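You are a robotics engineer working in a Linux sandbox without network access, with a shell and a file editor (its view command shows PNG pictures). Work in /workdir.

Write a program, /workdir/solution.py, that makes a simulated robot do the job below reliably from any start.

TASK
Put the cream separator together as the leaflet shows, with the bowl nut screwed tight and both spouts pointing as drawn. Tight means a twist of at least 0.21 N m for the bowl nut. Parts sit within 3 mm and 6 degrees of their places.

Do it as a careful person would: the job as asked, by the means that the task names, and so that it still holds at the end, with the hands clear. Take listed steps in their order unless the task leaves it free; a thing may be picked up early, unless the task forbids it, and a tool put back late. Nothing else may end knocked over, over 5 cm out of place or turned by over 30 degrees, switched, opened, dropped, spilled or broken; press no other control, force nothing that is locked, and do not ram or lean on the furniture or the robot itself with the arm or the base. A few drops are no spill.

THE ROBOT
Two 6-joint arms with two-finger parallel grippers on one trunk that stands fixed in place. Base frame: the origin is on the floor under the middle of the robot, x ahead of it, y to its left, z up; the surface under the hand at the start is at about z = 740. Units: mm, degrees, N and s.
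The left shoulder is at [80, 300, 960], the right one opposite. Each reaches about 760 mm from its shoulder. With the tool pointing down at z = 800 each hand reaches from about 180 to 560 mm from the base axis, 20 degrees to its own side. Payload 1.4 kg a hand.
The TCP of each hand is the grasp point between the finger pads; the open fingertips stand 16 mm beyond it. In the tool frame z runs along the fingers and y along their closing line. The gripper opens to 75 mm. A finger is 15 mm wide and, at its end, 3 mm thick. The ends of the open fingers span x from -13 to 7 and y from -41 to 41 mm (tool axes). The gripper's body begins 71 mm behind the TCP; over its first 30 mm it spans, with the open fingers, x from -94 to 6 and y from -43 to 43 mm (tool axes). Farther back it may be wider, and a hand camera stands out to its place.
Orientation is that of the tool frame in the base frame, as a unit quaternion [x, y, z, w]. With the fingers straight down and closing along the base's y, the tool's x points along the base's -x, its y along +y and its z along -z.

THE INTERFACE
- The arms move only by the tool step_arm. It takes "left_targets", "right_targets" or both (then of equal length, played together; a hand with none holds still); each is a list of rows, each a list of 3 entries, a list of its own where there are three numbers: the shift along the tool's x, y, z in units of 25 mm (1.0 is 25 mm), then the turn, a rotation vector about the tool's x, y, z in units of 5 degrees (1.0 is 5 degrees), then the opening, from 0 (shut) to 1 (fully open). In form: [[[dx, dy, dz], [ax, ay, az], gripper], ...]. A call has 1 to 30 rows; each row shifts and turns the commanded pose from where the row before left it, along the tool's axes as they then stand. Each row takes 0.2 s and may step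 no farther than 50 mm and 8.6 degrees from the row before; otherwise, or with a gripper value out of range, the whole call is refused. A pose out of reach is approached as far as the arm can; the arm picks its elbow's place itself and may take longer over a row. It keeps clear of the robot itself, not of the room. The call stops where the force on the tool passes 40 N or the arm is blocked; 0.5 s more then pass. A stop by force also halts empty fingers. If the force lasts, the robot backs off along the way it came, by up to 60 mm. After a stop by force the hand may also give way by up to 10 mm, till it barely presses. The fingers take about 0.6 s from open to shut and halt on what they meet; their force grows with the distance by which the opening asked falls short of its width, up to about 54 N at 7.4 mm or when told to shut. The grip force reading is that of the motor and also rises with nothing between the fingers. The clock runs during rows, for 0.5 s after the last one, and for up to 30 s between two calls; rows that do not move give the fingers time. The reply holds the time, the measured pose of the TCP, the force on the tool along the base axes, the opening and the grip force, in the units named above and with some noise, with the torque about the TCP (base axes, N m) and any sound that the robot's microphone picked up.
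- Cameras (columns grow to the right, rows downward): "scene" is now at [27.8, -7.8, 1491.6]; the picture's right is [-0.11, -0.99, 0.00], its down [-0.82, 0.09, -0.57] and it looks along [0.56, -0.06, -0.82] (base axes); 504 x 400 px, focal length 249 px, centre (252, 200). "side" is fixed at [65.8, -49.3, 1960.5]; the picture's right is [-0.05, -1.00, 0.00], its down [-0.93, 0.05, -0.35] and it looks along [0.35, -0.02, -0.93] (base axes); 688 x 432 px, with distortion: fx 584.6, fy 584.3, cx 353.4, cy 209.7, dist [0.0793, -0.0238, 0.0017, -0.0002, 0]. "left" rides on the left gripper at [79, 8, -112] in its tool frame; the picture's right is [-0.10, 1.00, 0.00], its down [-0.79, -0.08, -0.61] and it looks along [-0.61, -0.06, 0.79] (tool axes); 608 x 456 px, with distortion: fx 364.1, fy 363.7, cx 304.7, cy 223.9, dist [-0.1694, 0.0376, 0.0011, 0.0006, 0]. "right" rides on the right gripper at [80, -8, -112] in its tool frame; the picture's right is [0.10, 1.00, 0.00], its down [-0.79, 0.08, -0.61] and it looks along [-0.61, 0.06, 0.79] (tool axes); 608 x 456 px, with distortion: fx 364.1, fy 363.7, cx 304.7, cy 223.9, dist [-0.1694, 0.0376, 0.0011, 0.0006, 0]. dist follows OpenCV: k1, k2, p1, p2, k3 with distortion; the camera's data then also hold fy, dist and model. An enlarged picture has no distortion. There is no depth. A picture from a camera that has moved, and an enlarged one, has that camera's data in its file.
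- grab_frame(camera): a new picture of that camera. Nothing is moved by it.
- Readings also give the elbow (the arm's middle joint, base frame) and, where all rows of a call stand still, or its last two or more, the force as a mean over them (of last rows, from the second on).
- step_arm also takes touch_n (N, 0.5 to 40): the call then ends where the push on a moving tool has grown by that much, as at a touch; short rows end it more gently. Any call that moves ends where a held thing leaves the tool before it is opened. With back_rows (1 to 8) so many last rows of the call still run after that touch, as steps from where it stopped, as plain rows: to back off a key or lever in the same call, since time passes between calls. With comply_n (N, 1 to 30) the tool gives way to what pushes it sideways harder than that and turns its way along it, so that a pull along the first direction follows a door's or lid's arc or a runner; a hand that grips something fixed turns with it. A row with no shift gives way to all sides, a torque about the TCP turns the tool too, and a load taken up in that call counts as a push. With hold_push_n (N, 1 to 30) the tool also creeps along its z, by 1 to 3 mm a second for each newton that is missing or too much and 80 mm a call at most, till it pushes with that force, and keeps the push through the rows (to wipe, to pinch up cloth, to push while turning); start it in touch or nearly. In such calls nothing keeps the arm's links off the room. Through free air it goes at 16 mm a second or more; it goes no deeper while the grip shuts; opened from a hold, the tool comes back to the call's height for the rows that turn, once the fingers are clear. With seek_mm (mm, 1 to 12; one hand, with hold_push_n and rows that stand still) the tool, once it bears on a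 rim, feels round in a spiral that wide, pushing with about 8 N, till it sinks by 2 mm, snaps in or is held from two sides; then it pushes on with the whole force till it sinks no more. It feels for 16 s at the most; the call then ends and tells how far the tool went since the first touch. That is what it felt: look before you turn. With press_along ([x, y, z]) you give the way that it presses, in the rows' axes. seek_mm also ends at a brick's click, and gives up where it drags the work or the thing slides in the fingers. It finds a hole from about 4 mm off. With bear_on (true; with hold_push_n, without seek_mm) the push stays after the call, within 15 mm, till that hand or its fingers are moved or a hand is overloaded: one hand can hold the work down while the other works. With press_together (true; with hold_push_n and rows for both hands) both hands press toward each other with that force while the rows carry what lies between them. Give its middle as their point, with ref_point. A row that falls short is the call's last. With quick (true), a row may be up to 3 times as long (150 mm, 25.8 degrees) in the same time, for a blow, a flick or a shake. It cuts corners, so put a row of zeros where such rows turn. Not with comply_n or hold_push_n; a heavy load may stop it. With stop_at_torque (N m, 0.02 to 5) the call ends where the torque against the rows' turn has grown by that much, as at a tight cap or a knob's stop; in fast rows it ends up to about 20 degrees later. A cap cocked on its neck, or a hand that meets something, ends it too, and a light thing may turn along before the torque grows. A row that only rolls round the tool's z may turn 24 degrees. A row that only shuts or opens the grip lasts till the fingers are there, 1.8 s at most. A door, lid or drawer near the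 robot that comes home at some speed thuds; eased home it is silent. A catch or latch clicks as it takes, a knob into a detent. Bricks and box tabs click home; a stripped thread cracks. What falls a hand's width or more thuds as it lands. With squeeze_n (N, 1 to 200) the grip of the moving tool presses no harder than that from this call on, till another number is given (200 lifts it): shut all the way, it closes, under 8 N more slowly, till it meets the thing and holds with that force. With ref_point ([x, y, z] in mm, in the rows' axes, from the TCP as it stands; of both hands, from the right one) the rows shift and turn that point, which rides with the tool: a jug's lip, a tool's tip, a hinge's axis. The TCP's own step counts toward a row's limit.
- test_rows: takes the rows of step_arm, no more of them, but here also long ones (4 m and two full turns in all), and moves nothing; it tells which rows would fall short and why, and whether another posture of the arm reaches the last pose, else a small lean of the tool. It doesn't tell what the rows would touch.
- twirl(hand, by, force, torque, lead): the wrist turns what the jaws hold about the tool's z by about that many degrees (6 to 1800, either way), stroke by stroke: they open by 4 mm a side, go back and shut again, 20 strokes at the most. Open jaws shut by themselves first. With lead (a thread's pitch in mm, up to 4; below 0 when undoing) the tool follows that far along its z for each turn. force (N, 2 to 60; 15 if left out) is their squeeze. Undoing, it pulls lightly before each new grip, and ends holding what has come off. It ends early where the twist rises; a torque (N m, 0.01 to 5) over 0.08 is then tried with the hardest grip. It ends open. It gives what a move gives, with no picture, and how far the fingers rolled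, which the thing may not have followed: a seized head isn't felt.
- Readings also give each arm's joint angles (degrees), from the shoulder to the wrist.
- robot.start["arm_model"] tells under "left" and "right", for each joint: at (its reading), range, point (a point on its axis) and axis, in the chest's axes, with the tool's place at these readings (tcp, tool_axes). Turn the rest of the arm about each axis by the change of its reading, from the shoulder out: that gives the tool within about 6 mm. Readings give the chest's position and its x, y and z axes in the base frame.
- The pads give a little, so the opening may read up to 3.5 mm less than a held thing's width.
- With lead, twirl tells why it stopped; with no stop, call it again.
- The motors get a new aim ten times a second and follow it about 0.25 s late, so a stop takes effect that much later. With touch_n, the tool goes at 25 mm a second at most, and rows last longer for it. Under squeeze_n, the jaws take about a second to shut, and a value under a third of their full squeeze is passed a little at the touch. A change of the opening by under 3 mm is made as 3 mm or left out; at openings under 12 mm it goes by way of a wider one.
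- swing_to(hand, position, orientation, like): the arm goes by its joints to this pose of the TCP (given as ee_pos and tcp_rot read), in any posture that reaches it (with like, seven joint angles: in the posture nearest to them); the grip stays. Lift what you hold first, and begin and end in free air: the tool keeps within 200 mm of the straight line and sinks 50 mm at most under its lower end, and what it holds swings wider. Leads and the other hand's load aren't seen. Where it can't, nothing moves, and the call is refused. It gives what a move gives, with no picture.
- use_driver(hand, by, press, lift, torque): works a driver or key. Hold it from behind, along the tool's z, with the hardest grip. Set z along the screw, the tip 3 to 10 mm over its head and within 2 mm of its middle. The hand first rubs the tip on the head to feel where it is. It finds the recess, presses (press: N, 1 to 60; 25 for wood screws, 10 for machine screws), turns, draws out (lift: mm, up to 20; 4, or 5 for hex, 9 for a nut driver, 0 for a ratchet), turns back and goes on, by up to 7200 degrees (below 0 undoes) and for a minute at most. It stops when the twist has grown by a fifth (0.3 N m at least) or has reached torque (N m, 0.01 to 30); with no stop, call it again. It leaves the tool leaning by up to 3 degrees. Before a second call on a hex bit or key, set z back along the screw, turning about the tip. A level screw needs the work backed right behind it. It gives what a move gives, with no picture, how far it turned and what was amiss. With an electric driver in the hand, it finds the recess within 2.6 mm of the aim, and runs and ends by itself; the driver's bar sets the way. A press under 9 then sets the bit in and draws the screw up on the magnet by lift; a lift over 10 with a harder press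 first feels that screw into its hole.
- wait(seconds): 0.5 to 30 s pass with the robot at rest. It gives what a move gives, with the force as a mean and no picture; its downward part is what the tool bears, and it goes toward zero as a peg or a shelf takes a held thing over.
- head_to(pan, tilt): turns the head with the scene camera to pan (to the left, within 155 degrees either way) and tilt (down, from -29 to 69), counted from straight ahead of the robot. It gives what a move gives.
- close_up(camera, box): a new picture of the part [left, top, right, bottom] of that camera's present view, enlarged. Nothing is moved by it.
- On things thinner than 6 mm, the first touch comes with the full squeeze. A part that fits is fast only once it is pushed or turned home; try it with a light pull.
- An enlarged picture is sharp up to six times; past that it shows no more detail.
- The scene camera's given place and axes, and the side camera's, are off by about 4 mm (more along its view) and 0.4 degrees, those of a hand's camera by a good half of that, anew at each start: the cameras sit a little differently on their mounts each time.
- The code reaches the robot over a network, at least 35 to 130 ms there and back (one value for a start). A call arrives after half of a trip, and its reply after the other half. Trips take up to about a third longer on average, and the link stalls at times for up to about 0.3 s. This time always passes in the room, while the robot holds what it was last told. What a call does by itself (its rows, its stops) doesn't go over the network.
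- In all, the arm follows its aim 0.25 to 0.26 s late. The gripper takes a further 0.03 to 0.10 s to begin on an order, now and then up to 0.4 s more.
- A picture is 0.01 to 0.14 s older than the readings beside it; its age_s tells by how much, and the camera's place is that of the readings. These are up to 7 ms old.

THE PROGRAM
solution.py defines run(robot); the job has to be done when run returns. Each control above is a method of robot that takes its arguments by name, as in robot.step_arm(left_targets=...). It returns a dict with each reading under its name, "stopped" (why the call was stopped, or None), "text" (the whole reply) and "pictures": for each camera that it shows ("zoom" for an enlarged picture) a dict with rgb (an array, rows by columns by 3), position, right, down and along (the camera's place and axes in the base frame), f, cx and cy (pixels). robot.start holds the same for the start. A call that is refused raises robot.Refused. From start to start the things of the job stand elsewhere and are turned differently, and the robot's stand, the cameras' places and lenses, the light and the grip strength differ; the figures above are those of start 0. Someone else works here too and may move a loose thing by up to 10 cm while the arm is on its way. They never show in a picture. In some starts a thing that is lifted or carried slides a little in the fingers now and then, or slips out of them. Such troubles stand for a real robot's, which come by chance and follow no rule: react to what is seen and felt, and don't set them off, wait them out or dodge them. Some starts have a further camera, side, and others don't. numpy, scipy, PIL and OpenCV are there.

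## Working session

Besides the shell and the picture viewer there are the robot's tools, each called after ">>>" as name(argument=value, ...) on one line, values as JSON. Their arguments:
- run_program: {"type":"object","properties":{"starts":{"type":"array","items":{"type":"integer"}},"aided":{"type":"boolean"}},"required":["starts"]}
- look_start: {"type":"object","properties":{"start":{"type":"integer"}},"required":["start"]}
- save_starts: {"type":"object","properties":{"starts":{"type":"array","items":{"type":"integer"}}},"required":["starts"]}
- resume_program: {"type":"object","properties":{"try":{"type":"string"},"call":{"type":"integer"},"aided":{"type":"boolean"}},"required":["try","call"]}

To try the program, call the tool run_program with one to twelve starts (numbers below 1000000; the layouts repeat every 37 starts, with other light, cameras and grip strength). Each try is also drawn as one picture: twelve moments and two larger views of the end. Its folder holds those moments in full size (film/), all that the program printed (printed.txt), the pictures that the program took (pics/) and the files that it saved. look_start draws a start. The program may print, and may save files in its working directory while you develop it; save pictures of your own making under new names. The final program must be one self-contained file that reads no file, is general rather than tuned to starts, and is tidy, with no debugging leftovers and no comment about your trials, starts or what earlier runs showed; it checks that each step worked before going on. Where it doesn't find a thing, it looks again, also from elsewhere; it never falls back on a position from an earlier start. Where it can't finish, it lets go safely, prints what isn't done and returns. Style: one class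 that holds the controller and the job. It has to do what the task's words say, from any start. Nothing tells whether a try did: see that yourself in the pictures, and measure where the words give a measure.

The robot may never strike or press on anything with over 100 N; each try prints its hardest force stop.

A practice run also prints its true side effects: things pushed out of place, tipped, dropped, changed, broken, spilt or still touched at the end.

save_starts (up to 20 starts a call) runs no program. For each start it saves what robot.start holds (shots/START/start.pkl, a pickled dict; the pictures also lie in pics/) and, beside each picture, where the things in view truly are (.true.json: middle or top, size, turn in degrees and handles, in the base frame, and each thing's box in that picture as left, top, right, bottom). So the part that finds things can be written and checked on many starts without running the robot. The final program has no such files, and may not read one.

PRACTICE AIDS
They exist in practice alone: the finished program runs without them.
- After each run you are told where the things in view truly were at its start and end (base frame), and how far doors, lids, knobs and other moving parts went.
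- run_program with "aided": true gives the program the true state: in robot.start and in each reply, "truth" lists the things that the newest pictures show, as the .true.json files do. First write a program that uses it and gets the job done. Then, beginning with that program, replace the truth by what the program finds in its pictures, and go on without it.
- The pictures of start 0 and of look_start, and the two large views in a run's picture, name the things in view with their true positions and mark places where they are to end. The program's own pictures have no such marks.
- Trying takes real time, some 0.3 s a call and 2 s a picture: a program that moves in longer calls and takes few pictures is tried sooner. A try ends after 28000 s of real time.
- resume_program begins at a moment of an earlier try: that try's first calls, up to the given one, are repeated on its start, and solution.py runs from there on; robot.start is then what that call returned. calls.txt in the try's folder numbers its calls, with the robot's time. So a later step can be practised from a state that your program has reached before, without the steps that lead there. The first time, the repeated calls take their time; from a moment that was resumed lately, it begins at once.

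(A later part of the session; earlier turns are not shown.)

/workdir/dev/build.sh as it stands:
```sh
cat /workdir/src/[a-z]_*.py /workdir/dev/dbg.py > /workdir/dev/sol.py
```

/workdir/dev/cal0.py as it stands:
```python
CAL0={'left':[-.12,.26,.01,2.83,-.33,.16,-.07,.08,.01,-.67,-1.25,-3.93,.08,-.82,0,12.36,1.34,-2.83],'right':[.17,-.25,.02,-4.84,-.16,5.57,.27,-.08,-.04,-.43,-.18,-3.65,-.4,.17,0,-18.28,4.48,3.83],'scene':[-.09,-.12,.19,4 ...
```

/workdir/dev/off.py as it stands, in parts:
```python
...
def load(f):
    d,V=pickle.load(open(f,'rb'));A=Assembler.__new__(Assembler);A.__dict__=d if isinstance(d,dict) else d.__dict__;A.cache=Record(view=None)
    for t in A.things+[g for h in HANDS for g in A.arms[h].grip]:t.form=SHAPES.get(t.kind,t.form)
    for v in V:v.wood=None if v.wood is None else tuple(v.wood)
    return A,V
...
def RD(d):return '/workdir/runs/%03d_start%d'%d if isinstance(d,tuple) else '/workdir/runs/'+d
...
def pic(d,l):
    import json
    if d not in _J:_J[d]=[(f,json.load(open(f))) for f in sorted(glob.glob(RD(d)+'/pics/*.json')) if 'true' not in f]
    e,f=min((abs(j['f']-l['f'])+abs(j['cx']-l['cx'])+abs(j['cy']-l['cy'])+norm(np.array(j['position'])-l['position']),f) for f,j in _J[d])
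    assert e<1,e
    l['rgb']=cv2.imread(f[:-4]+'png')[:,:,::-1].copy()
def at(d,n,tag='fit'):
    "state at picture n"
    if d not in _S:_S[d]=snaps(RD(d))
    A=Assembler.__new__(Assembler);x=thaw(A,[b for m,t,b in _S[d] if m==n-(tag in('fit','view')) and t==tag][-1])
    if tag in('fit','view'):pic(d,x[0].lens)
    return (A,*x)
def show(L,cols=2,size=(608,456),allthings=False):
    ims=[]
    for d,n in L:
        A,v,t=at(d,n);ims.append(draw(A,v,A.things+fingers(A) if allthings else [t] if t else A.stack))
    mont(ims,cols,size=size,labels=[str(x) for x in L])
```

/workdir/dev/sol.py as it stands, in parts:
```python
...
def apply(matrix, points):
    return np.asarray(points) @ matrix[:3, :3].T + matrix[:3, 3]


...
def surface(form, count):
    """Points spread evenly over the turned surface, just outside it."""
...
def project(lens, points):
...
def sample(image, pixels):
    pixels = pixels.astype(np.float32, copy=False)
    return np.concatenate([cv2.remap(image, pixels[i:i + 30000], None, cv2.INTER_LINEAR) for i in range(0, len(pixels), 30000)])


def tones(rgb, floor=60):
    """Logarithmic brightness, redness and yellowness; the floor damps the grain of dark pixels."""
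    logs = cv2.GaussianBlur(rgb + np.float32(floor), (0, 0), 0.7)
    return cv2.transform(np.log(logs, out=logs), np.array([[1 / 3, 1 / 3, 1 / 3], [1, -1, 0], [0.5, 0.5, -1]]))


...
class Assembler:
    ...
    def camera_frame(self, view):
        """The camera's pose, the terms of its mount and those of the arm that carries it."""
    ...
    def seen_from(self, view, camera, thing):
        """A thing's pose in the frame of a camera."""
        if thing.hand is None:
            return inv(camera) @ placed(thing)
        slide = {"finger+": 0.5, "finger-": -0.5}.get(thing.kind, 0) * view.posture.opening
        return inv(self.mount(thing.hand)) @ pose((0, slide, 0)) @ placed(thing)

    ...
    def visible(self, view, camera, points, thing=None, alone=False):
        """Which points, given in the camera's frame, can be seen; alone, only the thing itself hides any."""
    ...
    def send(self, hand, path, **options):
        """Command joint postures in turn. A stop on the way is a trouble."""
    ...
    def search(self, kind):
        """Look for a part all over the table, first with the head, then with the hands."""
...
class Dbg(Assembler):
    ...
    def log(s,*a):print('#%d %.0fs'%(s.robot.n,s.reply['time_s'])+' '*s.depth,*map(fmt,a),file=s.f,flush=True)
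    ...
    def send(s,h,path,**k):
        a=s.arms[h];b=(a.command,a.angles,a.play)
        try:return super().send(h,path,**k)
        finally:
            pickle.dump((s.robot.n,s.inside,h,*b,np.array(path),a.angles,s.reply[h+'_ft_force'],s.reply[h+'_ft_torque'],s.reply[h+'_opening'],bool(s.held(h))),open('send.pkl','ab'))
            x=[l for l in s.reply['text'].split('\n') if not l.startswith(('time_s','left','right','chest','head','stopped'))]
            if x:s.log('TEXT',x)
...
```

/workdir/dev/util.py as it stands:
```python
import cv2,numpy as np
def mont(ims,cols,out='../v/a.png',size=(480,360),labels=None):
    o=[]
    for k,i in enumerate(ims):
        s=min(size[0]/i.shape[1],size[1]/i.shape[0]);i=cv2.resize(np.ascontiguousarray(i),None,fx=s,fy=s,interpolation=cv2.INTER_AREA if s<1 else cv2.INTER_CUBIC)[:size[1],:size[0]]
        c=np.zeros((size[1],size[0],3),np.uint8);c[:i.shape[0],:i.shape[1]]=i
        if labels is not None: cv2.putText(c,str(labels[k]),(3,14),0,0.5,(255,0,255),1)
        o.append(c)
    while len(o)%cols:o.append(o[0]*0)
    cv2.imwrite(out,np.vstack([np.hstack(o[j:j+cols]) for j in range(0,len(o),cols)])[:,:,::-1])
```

```bash
cd /workdir; cat dev/r3.py dev/off.py dev/ed.py dev/slides.py dev/feas.py
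```

```text
def wrench(A,h,n=4):
    return np.mean([np.r_[r[h+'_ft_torque'],r[h+'_ft_force']] for r in [A.robot.wait(seconds=.5) for _ in range(n)]],0)
def JT(A,h,p=None):
    F=chain(h,A.arms[h].angles);J=jacobian(F,apply(F[-1],(0,0,0) if p is None else p));return np.c_[J[:3].T,np.degrees(J[3:]).T/1000]
class X(Dbg):
    def screw_down(s,nut,tilt):
        h,way=nut.hand,HANDLING['nut'];s.sweep(h,s.sweep_range(h,tilt)[-2],PITCH/360);set_down(nut,s.where(nut));s.work_fingers(h,48);H=s.sweep_range(h,tilt)[1:-1];big=0
        for k in range(24):
            s.sweep(h,H[0]);z=185+s.measure_fitted(h,nut)[2];s.settle(h,grasp('nut',s.seat('nut',z),H[0],tilt,0),way.point,1.1,5)
            if z>175.5:s.work_fingers(h,0,14);s.sweep(h,H[-1],PITCH/360)
            else:
                s.work_fingers(h,0,200)
                for i in range(len(H)-1):
                    T=s.tool(h);s.trace(h,[T,swung(T,spot(s.base),-5)]);W=wrench(s,h,3);s.log('step %.1f tz %.3f'%(bearing(s.tool(h)[:,1]),W[2]),W[3:],apply(s.tool(h),way.point)-spot(s.base),s.reply[h+'_opening'])
                    if W[2]>.15:s.near_view(h,nut,4);big+=1
                    if big>24:return s.work_fingers(h,48),s.withdraw(h,'nut'),s.stack.append(nut)
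                s.send(h,[s.arms[h].angles])
            s.work_fingers(h,48)
    def lower(s,t,place):
        if t.kind!='plug':return super().lower(t,place)
        r=super().lower(t,raised(place,4));h=t.hand;a=s.arms[h];u=a.command-a.angles;W0=wrench(s,h);p=HANDLING['plug'].point
        s.close_view('scene',s.seat('plug')+30*UP,40)
        for F in (3,6,9,12,15,18,21,24,27,30,15,0):
            up=(forward(h,a.angles)@inv(s.tool(h)))[:3,2];d=np.degrees(JT(s,h,p)@np.r_[0,0,0,-F*up]/s.K)
            s.send(h,np.linspace(a.command,a.angles+u+d,4)[1:]);W=wrench(s,h)-W0
            s.log('push',F,s.rel(t),W[3:],'T',W[:3].round(2).tolist(),'want',F*up)
        s.close_view('scene',s.seat('plug')+30*UP,40)
        return True
def run(robot):
    A=X(robot)
    try:
        A.survey()
        if abs(robot.start['left_ee_pos'][0]-306.6)<.3:
            for k in('bottom','ring','hood','nut'):A.install(k)
        else:
            h='left';a=A.arms[h];P=[p for p in A.free_spots([t for t in A.things if t.kind=='hood'][0]) if p[1]>0]
            A.install('milk');A.install('cream');t=[t for t in A.things if t.kind=='chamber'][0];P=spot(t).copy();A.install('chamber');A.install('float');A.park('right');D=[]
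            for dh in(0,-45):
                a.opening=0.;G=slanted(P+17*UP,bearing(P-SHOULDER[h])+dh,25);A.travel(h,A.solve(h,raised(G,40)));A.line(h,G,4);W0=wrench(A,h);u=a.command-a.angles;c=a.command
                for i in range(6):
                    T=A.tool(h);A.trace(h,[T,raised(T,-4),raised(T,-8)]);W=wrench(A,h)-W0;D.append((-JT(A,h)@W,a.command-a.angles-u));A.log('table',W[3:],D[-1][0].round(2).tolist(),D[-1][1].round(2).tolist(),(A.tool(h)-G)[:3,3])
                A.send(h,np.linspace(a.command,c,4));A.line(h,raised(G,50))
            T,E=np.array(D).transpose(1,0,2);K=(57.3*(T*E).sum(0)+np.array([80,80,80,20,10,10]))/((E*E).sum(0)+1);A.log('K',K);A.K=np.r_[80,80,80,np.clip(K[3:],9,50)] if 55<K[1]<110 else np.clip(K,9,200)
            A.install('tank');A.install('plug')
        for h in HANDS:A.park(h)
        A.close_view('scene',A.seat('plug')+30*UP,40)
    except Exception:A.log(traceback.format_exc())
    A.snap('end');print('fitted',len(A.stack)-1)
import os,pickle,time,glob
os.system('sh /workdir/dev/build.sh')
from sol import *
from util import mont
np.set_printoptions(precision=2,suppress=True,linewidth=200)
TRUTH=pickle.load(open('/workdir/dev/truth.pkl','rb'))
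NAMES={'bowl bottom':'bottom','rubber ring':'ring','distributor cone':'cone','cone disc':'disc','necked disc':'neck','bowl hood':'hood','milk spout':'milk','cream spout':'cream','float chamber':'chamber','float':'float','bowl nut':'nut','tank stopper':'plug','supply tank':'tank'}
def foot(t):
    c=np.array(t['centre'],float);c[2]=t['foot_top_z'][0]
    if 'spout' in t['name']:c-=33*rot(t['yaw']*UP)[:,0]
    return c
def fake(s):return Assembler(Record(start=pickle.load(open('/workdir/shots/%d/start.pkl'%(s%37),'rb'))))
def draw(A,view,things=None,k=1,marks=False,box=None):
    im=view.lens['rgb'];o=np.zeros(2)
    if box is not None:
        box=np.maximum(np.array(box).astype(int),0);im=im[box[1]:box[3],box[0]:box[2]];o=box[:2]
    im=cv2.resize(im,None,fx=k,fy=k,interpolation=cv2.INTER_CUBIC);C=A.camera_frame(view)[0]
    ms=view.marks if marks else [A.edges_of(view,C,t,450) for t in (A.things if things is None else things) if t.hand in(None,view.camera)]
    for m in ms:
        if not m:continue
        P=project(view.lens,apply(A.seen_from(view,C,m.thing),m.points))
        for i,p in enumerate(P):cv2.circle(im,tuple((((p-o+.5)*k-.5)*16).astype(int).tolist()),14,(0,255,0) if not hasattr(m,'hits') or m.hits[i] else (255,0,255),-1,cv2.LINE_AA,4)
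    return im
def crop(A,view,t,size=300,**k):
    C=A.camera_frame(view)[0];X=apply(A.seen_from(view,C,t),t.form.middle);p=project(view.lens,X);r=t.form.bound*1.1*view.lens['f']/X[2]
    return draw(A,view,k.pop('things',[t]),size/2/r,box=np.r_[p-r,p+r],**k)
from cal0 import CAL0
def setcal(A):
    for h in HANDS:
        c=np.array(CAL0[h]);a=A.arms[h];a.zero.value,a.mount.value,a.root.value=c[:6],c[6:12],c[12:]
    A.scene_error.value=np.array(CAL0['scene'])
def oldlog(A,f):
    V=[]
    for e in pickle.load(open(f,'rb')):
        if e[0]=='move':
            A.reply=e[3];a=A.arms[e[1]];n=read_joints(e[3],e[1]);a.lash=np.clip(a.lash+(n-a.angles)/.2,-1,1);a.angles=n;a.slack=A.fresh_slack()
        else:v=A.view_of(e[1],e[2]);v.tag=e[5];V.append(v)
    return V
def things0(A):
    T=[body(NAMES[t['name']],pose(foot(t),t['yaw']*UP*('spout' in t['name'])),(0,0,2*('spout' in t['name']),.5,.5,0)) for t in TRUTH[0]]
    T+=[body('base',pose((450.1,-120,740)),(0,0,3,5,5,0)),body('nut',pose((579,-182.2,740))),body('tank',pose((542,262,740))),body('plug',pose((337.4,-439.6,756)))]
    T+=[body('peg',pose(np.r_[spot(t)[:2],BOARD])) for t in T if t.kind in('disc','neck')]+[body('rack',pose((337.4,-439.6,740),-2*UP)),body('rest',pose((480,-379,740),-68*UP),(0,0,9,1,1,0))]
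    A.things=T;return {t.kind:t for t in T}
def load(f):
    d,V=pickle.load(open(f,'rb'));A=Assembler.__new__(Assembler);A.__dict__=d if isinstance(d,dict) else d.__dict__;A.cache=Record(view=None)
    for t in A.things+[g for h in HANDS for g in A.arms[h].grip]:t.form=SHAPES.get(t.kind,t.form)
    for v in V:v.wood=None if v.wood is None else tuple(v.wood)
    return A,V
def allfree(A,V,T):return [A.scene_error]+[getattr(A.arms[h],k) for h in HANDS for k in('zero','sag','root','mount')]+[t.change for t in T]+list({id(v.posture.slack):v.posture.slack for v in V if v.posture}.values())
def fingers(A):return [g for h in HANDS for g in A.arms[h].grip[:2]]
def poserr(A,s):
    P=[(spot(t)[:2],min((foot(x)[:2] for x in TRUTH[s%37] if NAMES[x['name']]==t.kind),key=lambda x:norm(x-spot(t)[:2]))) for t in A.things if t.kind in [NAMES[x['name']] for x in TRUTH[0]]]
    a,b=(np.array(P)@[1,1j]).T;k=np.polyfit(b-450,a-b,1);r=a-b-np.polyval(k,b-450)
    return 'shift %.1f %.1f scale %.2f%% rot %.2f rms %.2f max %.2f'%(k[1].real,k[1].imag,100*k[0].real,57.3*k[0].imag,abs(r).std()+abs(r).mean()*0+np.sqrt((abs(r)**2).mean())*0,abs(r).max())
_S={}
def RD(d):return '/workdir/runs/%03d_start%d'%d if isinstance(d,tuple) else '/workdir/runs/'+d
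_J={}
def pic(d,l):
    import json
    if d not in _J:_J[d]=[(f,json.load(open(f))) for f in sorted(glob.glob(RD(d)+'/pics/*.json')) if 'true' not in f]
    e,f=min((abs(j['f']-l['f'])+abs(j['cx']-l['cx'])+abs(j['cy']-l['cy'])+norm(np.array(j['position'])-l['position']),f) for f,j in _J[d])
    assert e<1,e
    l['rgb']=cv2.imread(f[:-4]+'png')[:,:,::-1].copy()
def at(d,n,tag='fit'):
    "state at picture n"
    if d not in _S:_S[d]=snaps(RD(d))
    A=Assembler.__new__(Assembler);x=thaw(A,[b for m,t,b in _S[d] if m==n-(tag in('fit','view')) and t==tag][-1])
    if tag in('fit','view'):pic(d,x[0].lens)
    return (A,*x)
def show(L,cols=2,size=(608,456),allthings=False):
    ims=[]
    for d,n in L:
        A,v,t=at(d,n);ims.append(draw(A,v,A.things+fingers(A) if allthings else [t] if t else A.stack))
    mont(ims,cols,size=size,labels=[str(x) for x in L])
def sub(f,*pairs):
    f='/workdir/src/'+f+'.py';s=open(f).read()
    for a,b in zip(pairs[::2],pairs[1::2]):
        if isinstance(a,tuple):
            i=s.index(a[0]);j=s.index(a[1],i+1) if a[1] else len(s);s=s[:i]+b+s[j:]
        else:
            assert s.count(a)==1,(s.count(a),a);s=s.replace(a,b)
    open(f,'w').write(s)
from off import *
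import sys
A=Assembler.__new__(Assembler)
for d in sorted(glob.glob('/workdir/runs/%03d_*'%int(sys.argv[1]))):
    last=None;o=[]
    for m,tg,b in snaps(d):
        if tg=='fit':
            v,t=thaw(A,b)
            if t is None:continue
            if not t.hand:last=None;continue
            P=placed(t);p=np.array(HANDLING[t.kind].point);X=inv(t.offset)[:3,3]
            if last is None:last=pose(p)@t.offset
            e=apply(P,X)-apply(last,X);r=rotvec(P@inv(last));last=P
            if norm(e)>3 or norm(r)>4:o.append('%s#%d %s %s'%(t.kind,m+1,e.round(1),r.round()))
    print(d[-8:],*o,sep='\n   ')
from off import *
import sys
LAY=pickle.load(open('lay.pkl','rb'))
def layout(s):
    A=fake(s);A.things=[body(NAMES[t['name']],pose(foot(t),t['yaw']*UP)) for t in TRUTH[s]];D=[t for t in A.things if t.kind in('disc','neck')];c=np.mean([spot(t) for t in D],0)*[1,1,0]
    ring=[t for t in A.things if t.kind=='ring'][0]
    A.things+=[body('plug',pose(c+756*UP)),body('rack',pose(c+740*UP,(bearing(placed(D[0])[:,0])+90)*UP)),body('rest',raised(placed(ring),-9))]+[body(k,LAY[s][k][1]) for k in('nut','tank','base')]
    A.base=A.things[-1];A.stack=[A.base];return A
if __name__=='__main__':
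  for s in eval(sys.argv[1]):
    A=layout(s);o=[];t0=time.time()
    for kind in PARTS:
        t=max((t for t in A.loose() if t.kind==kind),key=lambda t:spot(t)[0])
        for k in range(3):
            try:p=A.plan(t)
            except Trouble:o.append(kind.upper()+'!');set_down(t,pose(A.seat(kind)));break
            if p.cost>9 or k or p.cramped or not p.fitting:o.append('%s %s%d %.0f%s%s'%(kind,p.hand[0],p.tilt,p.cost,' cr'*p.cramped,' relay'*(not p.fitting)))
            set_down(t,raised(p.place,-HANDLING[kind].drop*p.fitting));h=HANDLING[kind].heading
            if p.fitting and (h is None or abs(wrap(bearing(p.place[:,0])-h-bearing(placed(A.base)[:,0])))<2):break
        A.stack.append(t)
    print(s,'%.0fs'%(time.time()-t0),', '.join(o),flush=True)
```

```bash
cd /workdir/runs; grep -n -B12 -A6 '!!' 020_start3/log.txt | head -150; nproc; free -g
```

```text
26-#99 197s   accept right milk
27-#100 197s       stack pic101 [-1.1  0.7 -1.2] agree 0.39
28-#101 197s       like milk pic102 0.66 agree 0.70 [ 0.1  0.1 -0.2 -0.  -0.5  0.8]
29-#101 197s    measure_fitted right milk -> [-0.  -0.5 -0.2]
30-#101 197s install cream
31-#101 197s  plan cream -> l t50 s-1 h70 turn-160 c5.9
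32-#101 197s  pick cream l t50 s-1 h70 turn-160 c5.9
33-#104 208s     like cream pic105 0.45 agree 0.69 [ 0.   0.  -1.3  0.3 -0.5 -0. ]
34-#107 212s     settle 2 [-0.1 -0.5 -0. ] [-0.2  0.  -0.1]
35-#108 213s     settle 0 [-0.6 -0.3 -1. ] [-0.2  0.1 -0. ]
36-#110 215s   work_fingers left 0 200 -> 3.40
37-#112 217s     like cream pic113 0.00 agree 0.57 [ 0.1  0.6  0.3 -0.  -0.2  0.5]
38:#112 217s   !! pick RuntimeError('it is not where it was expected')
39-#112 217s  recover cream
40-#113 218s   work_fingers left 18 -> 18.20
41-#114 220s  search cream
42-#124 224s  plan cream -> l t50 s-1 h70 turn-162 c7.8
43-#124 224s  pick cream l t50 s-1 h70 turn-162 c7.8
44-#126 233s     like cream pic127 0.41 agree 0.67 [ 0.   0.  -0.2 -1.2 -0.8 -0. ]
45-#127 235s     settle 0 [-0.4  1.2 -0.3] [-0.3 -0.   0.1]
46-#134 241s     settle 6 [-0.9 -1.2 -0.8] [-0.3  0.4  0.2]
47-#136 243s   work_fingers left 0 200 -> 3.40
48-#138 245s     like cream pic139 0.00 agree 0.54 [-0.4  0.6 -0.   0.4 -0.6 -0.5]
49:#138 245s   !! pick RuntimeError('it is not where it was expected')
50-#138 245s  recover cream
51-#139 246s   work_fingers left 18 -> 18.20
52-#140 248s  search cream
53-#150 252s  plan cream -> r t55 s1 h130 turn-165 c6.9
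54-#150 252s  pick cream r t55 s1 h130 turn-165 c6.9
55-#153 267s     like cream pic154 0.40 agree 0.47 [-0.   0.  -3.   1.   1.6 -0.3]
56-#158 272s     settle 4 [ 0.1 -0.8 -1.8] [ 0.  -0.1 -0.3]
57-#160 274s     settle 1 [ 0.3  0.5 -0.5] [-0.2  0.2  0.1]
58-#162 276s   work_fingers right 0 200 -> 3.60
59-#164 278s     like cream pic165 0.00 agree 0.54 [ 0.3  0.3 -0.2  0.2  0.6 -0.2]
60:#164 278s   !! pick RuntimeError('it is not where it was expected')
61-#164 278s  recover cream
62-#165 280s   work_fingers right 18 -> 17.50
63-#166 281s  search cream
64-#177 291s  plan cream -> r t50 s1 h130 turn-161 c7.1
65-#177 291s  pick cream r t50 s1 h130 turn-161 c7.1
66-#180 306s     like cream pic181 0.48 agree 0.47 [-0.   0.  -1.2  2.3  1.4 -0.3]
67-#185 311s     settle 4 [-0.  -0.9 -1.8] [-0.1  0.2  0.1]
68-#192 318s     settle 6 [ 0.1 -1.7 -1.5] [-0.5 -0.  -0.4]
69-#194 319s   work_fingers right 0 200 -> 3.40
70-#196 321s     like cream pic197 0.00 agree 0.54 [ 0.1  1.  -0.4  0.3  0.4  0.8]
71:#196 321s   !! pick RuntimeError('it is not where it was expected')
72-#196 321s  recover cream
73-#197 323s   work_fingers right 18 -> 18.20
74-#198 324s  search cream
75-#209 334s  plan cream -> r t45 s1 h130 turn-161 c8.4
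76-#209 334s  pick cream r t45 s1 h130 turn-161 c8.4
77-#212 348s     like cream pic213 0.47 agree 0.49 [-0.   0.  -2.2  1.8  1.7 -0.3]
2
               total        used        free      shared  buff/cache   available
Mem:               3           0           3           0           0           3
Swap:              0           0           0
```

```bash
cd /workdir/dev; cat > t.py <<'E'
from off import *
L=[((20,3),105),((20,3),113),((20,3),165)]
import re
n=[int(re.search(r'pic(\d+)',l).group(1)) for l in open(RD((20,12))+'/log.txt') if 'like cream' in l]
L+=[((20,12),n[1])]
show(L)
for d,n in L:
    A,v,t=at(d,n);C=A.camera_frame(v)[0];rel=A.seen_from(v,C,t);sk=apply(rel,surface(t.form,400));sk=sk[A.visible(v,C,sk,t)]
    T=sample(tones(v.lens['rgb'],12),project(v.lens,sk)[None])[0]-v.wood
    print(d,n,len(sk),np.percentile(T,[10,50,90],axis=0).T,v.wood)
E
python t.py
```

```text
(20, 3) 105 147 [[-1.59 -0.84 -0.11]
 [-0.04  0.03  0.12]
 [ 0.04  0.29  0.78]] (np.float32(5.262708), np.float32(0.06500766), np.float32(0.32102418))
(20, 3) 113 66 [[-1.58 -1.02 -0.19]
 [-0.14  0.04  0.1 ]
 [-0.22  0.42  0.68]] (np.float32(5.262708), np.float32(0.06500766), np.float32(0.32102418))
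(20, 3) 165 49 [[-1.48 -1.08 -0.16]
 [-0.16  0.06  0.11]
 [-0.27  0.49  0.68]] (np.float32(5.2104454), np.float32(0.09894428), np.float32(0.38190395))
(20, 12) 119 170 [[-0.99 -0.3   0.01]
 [-0.01  0.05  0.13]
 [ 0.18  0.47  0.75]] (np.float32(5.1689053), np.float32(0.09795734), np.float32(0.29428405))
```

View /workdir/v/a.png

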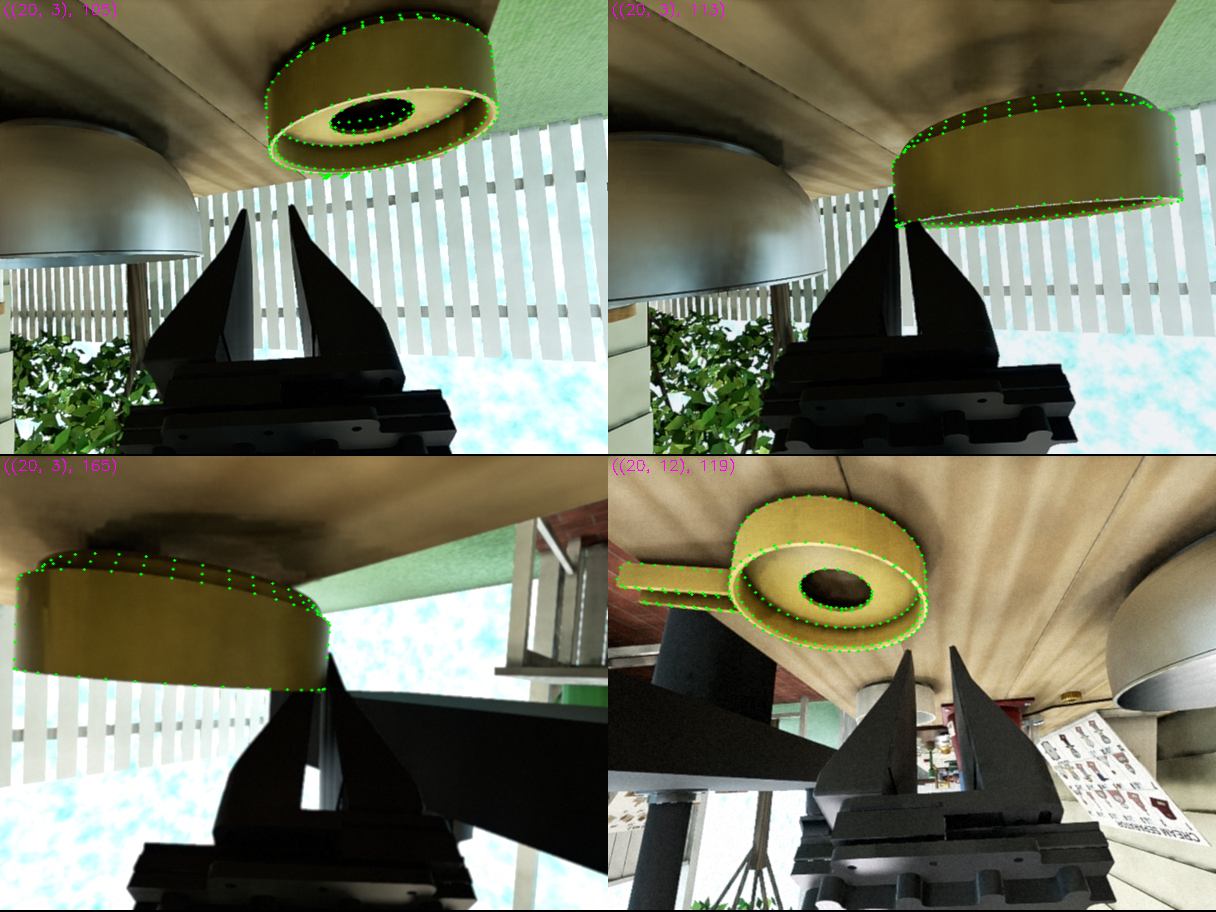

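```bash
cd /workdir/runs; grep -B3 -A3 '!!' 020_start12/log.txt | head -30; for d in 020_start3 020_start12; do echo == $d; grep -E 'lower|  at |measure_fitted|plan' $d/log.txt | cut -c1-150; done
```

```text
#101 188s  plan cream -> l t40 s1 h-90 turn-264 c7.0
#101 188s  pick cream l t40 s1 h-90 turn-264 c7.0
#104 201s     like cream pic105 0.04 agree 0.12 [ 0.  -0.   1.2 -0.3 -0.3  0. ]
#104 201s   !! pick RuntimeError('it is not where it was expected')
#104 201s  recover cream
#105 202s   work_fingers left 18 -> 17.80
#106 203s  search cream
== 020_start3
#61 143s  plan milk -> r t45 s1 h50 turn-71 c2.6
#91 186s   lower milk [ 502.3 -117.1  845. ]
#92 187s      at [  1.3   1.2 110.9] lean [-0.5 -0.2] F[ 0.7 -0.1 -0.4] T[0.01, 0.03, 0.06] o3.1
#93 188s      at [  1.1  -0.1 106.7] lean [-0.5  0.2] F[-0.2 -0.6 -0.6] T[-0.01, 0.03, -0.01] o3.1
#94 190s      at [  1.5   1.  106.6] lean [-0.7  0.2] F[ 0.2 -0.1  1.8] T[-0.02, 0.24, -0.06] o3.1
#95 192s      at [  1.4   1.2 106.4] lean [-0.7  0.3] F[0.9 0.5 2.9] T[-0.04, 0.3, -0.02] o3.1
#96 193s   lower -> True
#101 197s    measure_fitted right milk -> [-0.  -0.5 -0.2]
#101 197s  plan cream -> l t50 s-1 h70 turn-160 c5.9
#124 224s  plan cream -> l t50 s-1 h70 turn-162 c7.8
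#150 252s  plan cream -> r t55 s1 h130 turn-165 c6.9
#177 291s  plan cream -> r t50 s1 h130 turn-161 c7.1
#209 334s  plan cream -> r t45 s1 h130 turn-161 c8.4
#247 386s   lower cream [ 502.3 -117.1  897. ]
#248 387s      at [ -0.4  -0.  159.9] lean [-0.1 -0.1] F[1.2 1.3 0.4] T[0.0, 0.02, -0.01] o2.9
#249 388s      at [ -0.9  -0.3 157.6] lean [-0.  -0.1] F[0.9 0.4 1.1] T[0.01, 0.04, 0.01] o2.9
#250 389s   lower -> True
#255 393s    measure_fitted right cream -> [-1.  -0.9  0.2]
#255 393s  plan chamber -> r t30 s-1 h40 turn-30 c0.4
#276 419s   lower chamber [ 502.3 -117.1  924. ]
#277 421s      at [  0.4   0.3 185. ] lean [ 0.  -0.1] F[-0.8  0.4  0.2] T[-0.07, 0.05, 0.0] o2.6
#278 422s   lower -> True
#283 425s    measure_fitted right chamber -> [-0.1 -0.1  0.7]
#283 425s  plan float -> r t30 s0 h40 turn-20 c0.6
#312 458s   lower float [ 502.3 -117.1  933.3]
#313 460s      at [  1.3   0.4 194.5] lean [-0.3 -0. ] F[1.7 0.6 0.4] T[-0.03, 0.03, 0.02] o12.7
#314 460s   lower -> True
#319 465s    measure_fitted right float -> [0.5 0.  1.8]
== 020_start12
#59 135s  plan milk -> r t35 s-1 h-20 turn81 c2.1
#92 178s   lower milk [ 454.3 -124.1  845. ]
#93 180s      at [  3.2   0.7 110.1] lean [-0.7 -0. ] F[-0.5 -0.9  0.4] T[-0.03, -0.02, 0.06] o2.4
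#94 181s      at [  1.6   0.4 108. ] lean [-0.5  0. ] F[-0.4 -1.2  0.3] T[-0.02, 0.01, 0.05] o2.4
#95 183s      at [  0.6   0.8 104.6] lean [-0.5 -0.1] F[0.  0.1 0.4] T[-0.1, 0.12, 0.05] o2.4
#96 184s   lower -> True
#101 188s    measure_fitted right milk -> [-0.1  0.5 -0.4]
#101 188s  plan cream -> l t40 s1 h-90 turn-264 c7.0
#116 209s  plan cream -> l t35 s1 h-90 turn-263 c7.1
#144 246s   lower cream [ 454.3 -124.1  897. ]
#145 247s      at [ -0.3  -2.  161.5] lean [-0.3  0.8] F[ 3.7 -3.3  1.2] T[0.0, 0.06, 0.01] o2.4
#146 248s      at [ -0.1  -2.1 160.5] lean [-0.4  0.9] F[ 2.  -1.4  1.1] T[-0.03, 0.02, -0.01] o2.4
#147 250s      at [ -0.9  -1.3 158.6] lean [-0.5  0.7] F[-0.4  0.2 -0.1] T[0.01, -0.04, 0.0] o2.4
#148 252s      at [  0.2  -2.2 158.2] lean [-0.8  1. ] F[ 2.4 -1.6  1.3] T[0.05, 0.12, 0.0] o2.4
#149 253s   lower -> True
#154 257s    measure_fitted left cream -> [ 0.1 -0.2 -0.4]
#154 257s  plan chamber -> r t25 s1 h60 turn-20 c0.4
#171 288s   lower chamber [ 454.3 -124.1  924. ]
#172 289s      at [  0.7  -0.  185.4] lean [-0.2 -0.1] F[ 0.3  1.5 -0.6] T[0.02, 0.08, 0.03] o3.1
#173 290s   lower -> True
#178 294s    measure_fitted right chamber -> [ 0.9 -0.1  0.7]
#178 294s  plan float -> r t25 s0 h50 turn-20 c0.7
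#204 322s   lower float [ 454.3 -124.1  933.3]
#205 324s      at [  0.7   0.1 195. ] lean [-0.3 -0.1] F[2.2 0.8 0.6] T[0.0, 0.01, 0.01] o12.9
#206 324s      at [  1.6   0.5 193.5] lean [-0.5 -0.1] F[0.9 1.4 0.3] T[-0.03, 0.0, -0.02] o12.9
#207 325s   lower -> True
#212 329s    measure_fitted right float -> [0.4 0.1 1.2]
```

```bash
cd /workdir/dev; cat > t.py <<'E'
from off import *
def sends(d):
    f=open(RD(d)+'/send.pkl','rb');o=[]
    while True:
        try:o.append(pickle.load(f))
        except Exception:return o
for d,lo,hi in(((20,12),70,96),((20,12),132,150),((20,3),300,315)):
  print(d)
  for n,ins,h,c0,a0,pl,path,a1,F,T,o,held in sends(d):
    if lo<=n<=hi:print(n,ins[:5],len(path),'dc',path[-1]-c0,'da',a1-a0,'res',path[-1]-a1)
E
python t.py | sed 's/  */ /g'
```

```text
(20, 12)
70 pick 1 dc [0.05 0.27 0. 0.06 0. 0. ] da [ 0.03 0.19 -0.28 0.23 0.07 0.09] res [ 0.23 1.55 0.57 -0.3 0.62 0.13]
71 pick 1 dc [ 0.03 0. 0.93 -0.61 0. 0. ] da [ 0.02 -0.14 0.39 -0.84 -0.26 0. ] res [ 0.24 1.69 1.11 -0.07 0.88 0.13]
72 work_ 1 dc [0. 0. 0. 0. 0. 0.] da [ 0.07 0.28 -0.07 0.05 -0.13 -0.01] res [ 0.17 1.4 1.17 -0.12 1.01 0.14]
73 work_ 1 dc [0. 0. 0. 0. 0. 0.] da [ 0.01 -0. 0. -0.01 -0.01 0.02] res [ 0.16 1.4 1.17 -0.1 1.02 0.12]
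74 pick 6 dc [-0.03 -3.33 -2.95 4.97 0.02 0.02] da [-0.11 -0.67 -0.46 3.82 0.33 0.19] res [ 0.23 -1.26 -1.33 1.04 0.7 -0.06]
76 put 19 dc [-31.44 -23.87 -2.23 15.67 57.25 101.69] da [-31.13 -24.62 -2.37 16.15 56.68 101.5 ] res [-0.07 -0.5 -1.19 0.56 1.28 0.14]
79 align 3 dc [-0.4 2.05 1.42 -1.79 0.48 0.47] da [-0.26 0.77 0.7 -1.18 0.42 0.4 ] res [-0.22 0.77 -0.47 -0.05 1.34 0.22]
80 align 1 dc [-0.11 0.27 0.45 -0.39 0. 0. ] da [-0.08 0.36 0.3 -0.33 -0.06 -0. ] res [-0.25 0.68 -0.31 -0.11 1.4 0.22]
81 put 13 dc [ -0.03 0.44 16.42 -16.87 0.1 0.04] da [ -0.2 0.83 15.76 -16.31 0.27 0.31] res [-0.08 0.29 0.35 -0.66 1.23 -0.05]
84 align 1 dc [ 0.32 0. 0.05 0. 0.26 -0.58] da [ 0.1 0.02 0.11 -0.1 0.22 -0.19] res [ 0.14 0.27 0.29 -0.56 1.27 -0.44]
85 align 1 dc [ 0.16 -1.23 0.08 0. 0. -0.22] da [ 0.1 -0.15 0.21 -0.07 0. -0.13] res [ 0.19 -0.82 0.16 -0.49 1.27 -0.53]
86 align 1 dc [ 0.12 -0.1 0. 0. 0. -0.14] da [ 0.09 0.05 -0.01 -0.04 -0.02 -0.09] res [ 0.23 -0.97 0.17 -0.45 1.29 -0.58]
87 align 1 dc [ 0.1 -0.11 0. 0. 0. -0.12] da [ 0.1 -0.2 0.32 -0.18 0.02 -0.11] res [ 0.23 -0.88 -0.15 -0.27 1.27 -0.58]
88 align 1 dc [ 0.07 -0.13 0. -0.08 0. 0. ] da [ 0.02 0.04 -0.05 0.02 0. -0.01] res [ 0.27 -1.05 -0.1 -0.37 1.27 -0.58]
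89 align 1 dc [ 0.05 -0.13 0. -0.06 0. 0. ] da [ 0.06 -0.12 0.23 -0.57 0.27 -0.09] res [ 0.27 -1.07 -0.33 0.14 0.99 -0.49]
90 align 1 dc [ 0. -0.14 0. 0.5 -0.62 0. ] da [ 0.02 -0.14 0.12 0.15 -0.11 -0.11] res [ 0.25 -1.07 -0.45 0.49 0.48 -0.38]
91 align 1 dc [ 0. -0.1 0. 0. -0.21 0. ] da [ 0.02 0.04 -0.04 0.36 -0.47 0.01] res [ 0.23 -1.2 -0.41 0.13 0.75 -0.39]
92 align 1 dc [ 0.04 0. -0.74 0. 0. 0. ] da [-0.06 -0.08 -0.13 -0.05 0.08 -0. ] res [ 0.34 -1.12 -1.02 0.19 0.67 -0.38]
93 lower 4 dc [ 0.01 1.9 2.62 -3.22 0.33 0.18] da [ 0.11 0.41 1.36 -2.53 -0.1 -0.08] res [ 0.24 0.37 0.24 -0.5 1.09 -0.12]
94 lower 1 dc [ 0. 0.14 0.47 -0.62 -0. -0. ] da [ 0. 0.01 0.44 -0.19 0.02 0.01] res [ 0.24 0.5 0.27 -0.93 1.07 -0.13]
95 lower 8 dc [-0.09 -0.95 0.46 -0.51 -0.03 0. ] da [-0.09 -0.07 0.89 -0.86 0.2 -0.02] res [ 0.23 -0.38 -0.15 -0.58 0.85 -0.11]
96 lower 1 dc [ 0.02 -0.47 -0.5 0.54 0.03 -0.09] da [ 0.02 -0.08 0.11 -0.12 -0.02 -0. ] res [ 0.23 -0.77 -0.75 0.08 0.9 -0.19]
(20, 12)
132 align 1 dc [ 0.19 0. 0.21 -0.2 0. 0. ] da [ 0.19 -0.13 0.17 -0.1 0.01 0. ] res [-0.56 -1.1 0.2 -0.78 0.2 0.23]
133 align 1 dc [ 0. 0. 0.28 -0.26 -0.07 0. ] da [-0.12 0.05 0.31 -0.32 -0. 0. ] res [-0.44 -1.15 0.17 -0.72 0.13 0.22]
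134 put 4 dc [ 0.02 -2.14 8.92 -7.01 -0.16 -0.53] da [ 0.01 -2.32 8.9 -6.79 -0. -0.2 ] res [-0.43 -0.97 0.19 -0.95 -0.04 -0.12]
137 align 1 dc [ 0.05 0. 0.28 -0.46 -0.18 0. ] da [-0.04 0.08 0.08 -0.01 0.01 0.02] res [-0.33 -1.05 0.38 -1.4 -0.22 -0.14]
138 align 1 dc [ 0.06 0. 0.11 -0.38 -0.18 0. ] da [ 0.11 -0.02 -0.1 -0.28 -0.18 0.06] res [-0.37 -1.03 0.6 -1.5 -0.23 -0.19]
139 align 1 dc [ 0. 0. 0.21 -0.15 0. 0. ] da [-0.03 -0.01 0. -0.2 -0.01 0. ] res [-0.35 -1.02 0.8 -1.45 -0.22 -0.19]
140 align 1 dc [0.03 0. 0.21 0. 0. 0. ] da [ 0.01 -0.02 0.41 -0.34 -0. 0.01] res [-0.33 -1. 0.61 -1.11 -0.21 -0.2 ]
141 align 1 dc [ 0.02 -0.15 0.23 0. 0. 0. ] da [-0.03 -0.15 0.68 -0.29 0.08 0.01] res [-0.27 -0.99 0.16 -0.82 -0.29 -0.22]
142 align 1 dc [ 0. -0.17 0. 0. 0. 0. ] da [ 0.01 -0.02 0.13 -0.06 -0.07 -0. ] res [-0.28 -1.14 0.03 -0.76 -0.22 -0.21]
143 align 1 dc [ 0.02 -0.2 0. -0.04 0. 0. ] da [ 0.02 0.02 -0.05 0.05 -0. 0. ] res [-0.28 -1.37 0.08 -0.85 -0.21 -0.21]
144 align 1 dc [ 0.02 -0.2 0. -0.05 0. 0. ] da [-0.04 -0.23 0.04 -0.24 0.09 0.01] res [-0.22 -1.34 0.04 -0.65 -0.31 -0.22]
145 lower 4 dc [ 0.05 -0.02 3.16 -2.76 -0.18 -0.18] da [ 0.09 -0.79 3.39 -3.13 -0.52 -0.3 ] res [-0.26 -0.57 -0.19 -0.28 0.03 -0.09]
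146 lower 1 dc [-0.01 -0.12 0.81 -0.74 0.01 0.02] da [ 0.02 -0.19 0.63 -0.58 0.01 0.01] res [-0.3 -0.5 -0. -0.43 0.03 -0.09]
147 lower 8 dc [-0.08 0.03 0.8 -0.55 0.07 0.16] da [-0.08 -0.15 0.73 -0.38 0.21 -0.04] res [-0.3 -0.32 0.06 -0.61 -0.11 0.12]
148 lower 8 dc [-0.01 -0.06 0.78 -0.74 0.03 0.01] da [-0.01 -0.45 1.04 -1.26 -0.02 -0.18] res [-0.3 0.07 -0.19 -0.09 -0.06 0.3 ]
149 lower 1 dc [-0.05 -1.13 0.11 -0.48 -0.03 -0.29] da [ 0.08 -0.02 -0.01 0.1 0.01 0.01] res [-0.42 -1.05 -0.07 -0.67 -0.09 -0.01]
150 work_ 1 dc [0. 0. 0. 0. 0. 0.] da [-0.1 0.01 -0.11 -0.01 0.03 -0.02] res [-0.32 -1.06 0.04 -0.66 -0.12 0.01]
(20, 3)
300 put 17 dc [-19.86 4.05 -61.93 53.78 -0.37 0.2 ] da [-19.72 4.01 -62.86 55.04 -0.27 0.38] res [-0.04 -1.47 0.81 -0.62 -0.38 -0.06]
303 align 3 dc [-0.19 -0.45 3.28 -3.24 -0.49 -0.28] da [-0.13 -0.33 3.45 -3.43 -0.32 -0.21] res [-0.09 -1.6 0.65 -0.43 -0.56 -0.13]
304 align 1 dc [ 0. -0.19 0.04 0. -0.24 0. ] da [-0.11 -0.03 0.23 -0.14 -0.02 0.03] res [ 0.01 -1.76 0.46 -0.29 -0.78 -0.17]
305 align 1 dc [ 0. -0.25 0. 0. 0. 0. ] da [ 0.02 -0.55 0.36 -0.38 -0.08 -0.02] res [-0.01 -1.47 0.1 0.1 -0.7 -0.14]
306 put 5 dc [ 0.14 -0.13 5.64 -5.05 -0.11 0.01] da [ 0.07 -0.42 5.2 -4.6 -0.2 -0.11] res [ 0.07 -1.17 0.54 -0.36 -0.61 -0.02]
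309 align 1 dc [-0.06 1.46 0.25 -0.43 0.68 0.17] da [ 0.04 0.31 0.39 -0.81 0.22 0. ] res [-0.04 -0.03 0.4 0.02 -0.15 0.15]
310 align 1 dc [0. 0.05 0. 0.5 0. 0. ] da [-0.03 0.25 0.03 0.1 0.06 0.03] res [-0. -0.23 0.37 0.42 -0.21 0.12]
311 align 1 dc [ 0. -1.24 0. 0.11 0. 0. ] da [-0.07 -0.07 0.1 0.63 0.01 0. ] res [ 0.07 -1.39 0.27 -0.1 -0.23 0.11]
312 align 1 dc [ 0. -0.13 0. -0.74 0. 0. ] da [ 0.07 -0. -0.11 -0.5 -0.12 -0.02] res [-0. -1.52 0.38 -0.34 -0.11 0.14]
313 lower 4 dc [-0.02 -0.1 3.63 -3.56 0.12 0.09] da [ 0.01 -0.1 3.09 -3.32 0.01 0. ] res [-0.03 -1.53 0.92 -0.58 -0. 0.22]
314 lower 1 dc [ 0.02 0.28 -0.67 0.32 -0.21 -0.07] da [-0. 0.01 0. -0. 0. -0. ] res [-0.01 -1.26 0.25 -0.26 -0.21 0.16]
315 work_ 1 dc [0. 0. 0. 0. 0. 0.] da [-0.04 0.01 0.12 -0.49 -0.02 0.02] res [ 0.02 -1.26 0.14 0.23 -0.18 0.13]
```

```bash
cd /workdir/runs; for d in 018_start0 018_start1 018_start3 019_start0 019_start1 019_start10 019_start12 019_start4 019_start6 019_start8 020_start0; do echo "$d $(grep -E 'plan nut' $d/log.txt | head -1 | cut -d'>' -f2): $(grep -E 'measure_fitted .* nut' $d/log.txt | head -24 | sed 's/.* \([^ ]*\) *\]/\1/' | sed 's/.*\[//' | awk '{print $NF}' | tr '\n' ' ')"; done; grep -A16 'lower nut' 020_start0/log.txt | cut -c1-160; grep step 020_start0/log.txt | cut -c1-120 | head -50
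```

```text
018_start0 : 
018_start1 : 
018_start3 : 
019_start0  r t30 s0 h20 turn40 c1.0:  -1.1 -1.6 -2.3 -3.2  -4.8 -5.7 -6.5 -7.4 -8.3 -9.1 -9.7 -10.4  -11.1 EXC 
019_start1  r t40 s0 h20 turn50 c1.6: -1.6   -3.6 -4.2 -4.2 -5.6 -6.3 -7.1 -7.5 -8.6  -8.5 -10.4  -10.8 -11.3 
019_start10 : 
019_start12  r t40 s0 h-10 turn70 c2.7: -0.2  -1.8 -2.8 -3.4 -4.8 -5.4 -6.1  -8.2 -8.2 -9.1 -9.9 -10.8 -11.3 
019_start4 : 
019_start6  l t40 s0 h0 turn0 c3.3 cr: -0.9 -1.5 -2.2  -3.7 -4.5 -5.3  -7.1 -7.6 -8.5 -9.1  -10.7 -11.6 -11.6 -11.4 -11.6 -11.5 
019_start8  r t30 s0 h20 turn30 c0.8: -0.9 -0.8 -1.5 -2.4  -3.8 -4.7 -5.1 -6.2  -7.6 -8.7 -9.2 -10.1 -10.9 -10.7 -8.2 -10.9  -11.3 -11.2 -11.3 -11.4 EXC 
020_start0  r t30 s0 h20 turn40 c1.0: -0.3  -1.9 -2.7 -3.4 -4.2 -5.2 -6.1 -6.8 -7.9 -8.5 -9.3 -10.4 -11.2 
#195 292s   lower nut [ 454.5 -115.1  925. ]
#196 293s      at [  0.6   0.6 184.8] lean [-0.2 -0.1] F[-1.1 -0.7  1.1] T[-0.08, 0.02, 0.02] o31.3
#197 294s   lower -> True
#198 297s   sweep right -49.89 0.01 -> 0.04 F[-2.1 -2.1 -1.6] T[0.0, -0.04, 0.04] o31.3
#199 298s   work_fingers right 48 -> 48.20
#200 303s   sweep right 100.11 -> 0.01 F[-3.1 -1.2 -0.5] T[-0.03, 0.01, 0.01] o48.2
#201 303s      stack pic202 [-1.  -0.3 -0.2] agree 0.56
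#202 303s      like nut pic203 0.49 agree 0.91 [-0.5  0.  -0.  -0.1  0.1  0.7]
#202 303s   measure_fitted right nut -> [-0.1  0.1 -0.3]
#204 305s     settle 2 [-0.5 -1.  -1. ] [-0.2 -0.1 -0.1]
#206 308s   work_fingers right 0 14 -> 31.30
#207 313s   sweep right -49.89 0.01 -> 0.09 F[-3.5 -1.5 -0.5] T[0.01, 0.01, 0.09] o31.3
#208 314s   work_fingers right 48 -> 48.20
#209 319s   sweep right 100.11 -> 0.00 F[ 0.1  0.5 -0.2] T[0.0, 0.02, 0.0] o48.2
#210 319s      stack pic211 [ 0.1 -0.4 -0.1] agree 0.56
#211 319s      like nut pic212 0.44 agree 0.90 [-0.6 -0.1 -0.  -0.1  0.  -0. ]
#211 319s   measure_fitted right nut -> [-0.1  0.  -1. ]
#314 491s   step -174.1 tz 0.010 [1.9 0.3 0.2] [ -0.2  -0.  182.2] 30.60
#318 494s   step -179.3 tz 0.037 [1.6 0.5 0.2] [ -0.5   0.1 182.1] 30.60
#322 498s   step 175.7 tz 0.050 [1.8 0.9 0.4] [ -0.   -0.3 182. ] 30.60
#326 502s   step 170.7 tz 0.080 [1.1 0.6 0.6] [ -0.   -0.8 182.1] 30.60
#330 506s   step 165.5 tz 0.053 [0.6 0.6 0.4] [ -0.5  -0.9 181.7] 30.60
#334 510s   step 160.7 tz 0.060 [1.7 0.4 1.8] [ -0.1  -1.2 181.9] 30.60
#338 514s   step 155.7 tz 0.023 [1.7 0.4 1.2] [ -0.5  -0.9 181.8] 30.60
#342 518s   step 150.3 tz 0.053 [0.9 0.5 0.7] [ -0.9  -1.1 181.7] 30.60
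#346 522s   step 145.6 tz 0.043 [1.2 0.4 1. ] [ -0.7  -1.3 181.6] 30.60
#350 526s   step 140.4 tz 0.053 [1.1 0.4 1.1] [ -0.5  -1.2 181.5] 30.60
#354 530s   step 135.6 tz 0.037 [ 0.9 -0.1  0.9] [ -0.6  -1.3 181.4] 30.60
#358 534s   step 130.6 tz 0.037 [0.9 1.  1.3] [ -0.8  -1.1 181.2] 30.60
#362 538s   step 125.6 tz 0.060 [1.4 1.5 1.1] [ -0.9  -1.4 181.2] 30.60
#366 541s   step 120.7 tz 0.023 [ 0.5  0.  -0.6] [ -0.9  -1.2 181.2] 30.60
#370 545s   step 115.4 tz 0.017 [1.4 0.3 0.3] [ -1.2  -1.6 181.2] 30.60
#374 549s   step 110.7 tz 0.027 [1.6 0.6 1.1] [ -0.9  -2.3 180.9] 30.60
#378 553s   step 105.7 tz 0.050 [-0.6 -0.1 -0. ] [ -1.1  -2.4 181.1] 30.60
#382 557s   step 100.7 tz 0.067 [-0.8 -1.1 -0.2] [ -0.9  -1.8 181.4] 30.60
#386 561s   step 95.5 tz 0.047 [-2.2 -1.  -0.3] [ -0.9  -1.7 181.3] 30.60
#390 565s   step 90.5 tz 0.060 [-1.  -1.1 -0.3] [ -1.5  -1.6 181.4] 30.20
#394 569s   step 85.5 tz 0.067 [-2.  -0.9  0.3] [ -1.2  -1.7 181.5] 30.20
#398 573s   step 80.5 tz 0.043 [-1.3 -1.2  0.2] [ -1.2  -1.7 181.4] 30.20
#402 576s   step 75.6 tz 0.037 [-1.9 -1.3  0.1] [ -1.2  -1.6 181.4] 30.20
#406 580s   step 70.5 tz 0.037 [-1.1 -1.2  1. ] [ -1.3  -1.6 181.5] 30.20
#410 584s   step 65.4 tz 0.060 [-1.3 -1.1 -0.3] [ -1.   -1.5 181.7] 30.20
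#414 588s   step 60.5 tz 0.027 [-0.7 -1.1 -0.1] [ -1.1  -1.1 181.6] 30.20
#418 592s   step 55.4 tz 0.053 [-1.5 -1.   0.4] [ -0.7  -1.4 181.6] 30.20
#422 596s   step 50.2 tz 0.037 [-1.7 -1.2  0. ] [ -0.9  -1.3 181.7] 30.20
#426 600s   step 45.3 tz 0.037 [-0.9 -1.1  0. ] [ -0.9  -1.2 181.8] 30.20
#430 604s   step 40.3 tz 0.057 [-1.1 -0.9  0. ] [ -1.   -1.3 182. ] 30.20
#444 619s   step -174.5 tz 0.020 [ 2.3  0.1 -0.5] [ -0.4  -0.7 181.1] 30.20
#448 622s   step -179.3 tz 0.050 [1.4 0.8 0.4] [ -0.8  -0.5 180.8] 30.20
#452 626s   step 175.7 tz 0.127 [1.1 0.7 0.1] [ -0.4  -1.4 180.7] 30.20
#456 630s   step 170.8 tz 0.120 [1.7 1.  0.3] [ -0.7  -1.4 180.4] 30.20
#460 634s   step 166.2 tz 0.150 [1.7 0.6 0. ] [ -0.8  -2.2 180.7] 30.20
#464 638s   step 161.4 tz 0.170 [ 2.5  0.2 -0.2] [ -0.9  -1.7 180.5] 30.20
#469 642s   step 156.8 tz 0.207 [1.8 0.1 0.4] [ -0.9  -1.9 180.4] 30.20
#474 646s   step 151.7 tz 0.270 [1.9 0.8 0.1] [ -1.3  -2.  180.6] 29.90
#479 650s   step 146.8 tz 0.263 [ 1.3 -0.   0.2] [ -1.2  -2.6 180.4] 29.90
#484 654s   step 142.3 tz 0.337 [ 1.5  0.6 -0.7] [ -1.6  -1.7 180.3] 29.90
#489 658s   step 137.4 tz 0.370 [ 0.6 -0.7  0.5] [ -1.9  -1.4 180.1] 29.90
#494 662s   step 132.9 tz 0.413 [2.  0.3 0.2] [ -1.8  -1.7 180.3] 29.90
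#499 666s   step 128.3 tz 0.467 [2.2 0.4 0.1] [ -1.9  -1.5 180.3] 29.90
#504 670s   step 123.6 tz 0.513 [ 2.  -0.4 -0.6] [ -1.8  -1.5 180. ] 29.90
#509 674s   step 118.9 tz 0.597 [ 2.2  0.  -0.1] [ -1.7  -1.4 180.1] 30.20
#514 678s   step 114.3 tz 0.607 [ 1.5 -0.2 -0.1] [ -1.1  -1.6 180.6] 30.20
#519 682s   step 109.4 tz 0.657 [ 0.7 -0.9 -0.1] [ -1.8  -1.  180.3] 30.60
#524 686s   step 103.8 tz 0.600 [-1.3 -2.1 -0.2] [ -1.6  -0.9 180.3] 31.00
#529 690s   step 98.2 tz 0.530 [-0.5 -1.5  0.2] [ -1.5  -1.  180.6] 31.00
#534 694s   step 91.7 tz 0.250 [-1.  -1.2  0.2] [ -0.4  -2.1 180.6] 30.60
```

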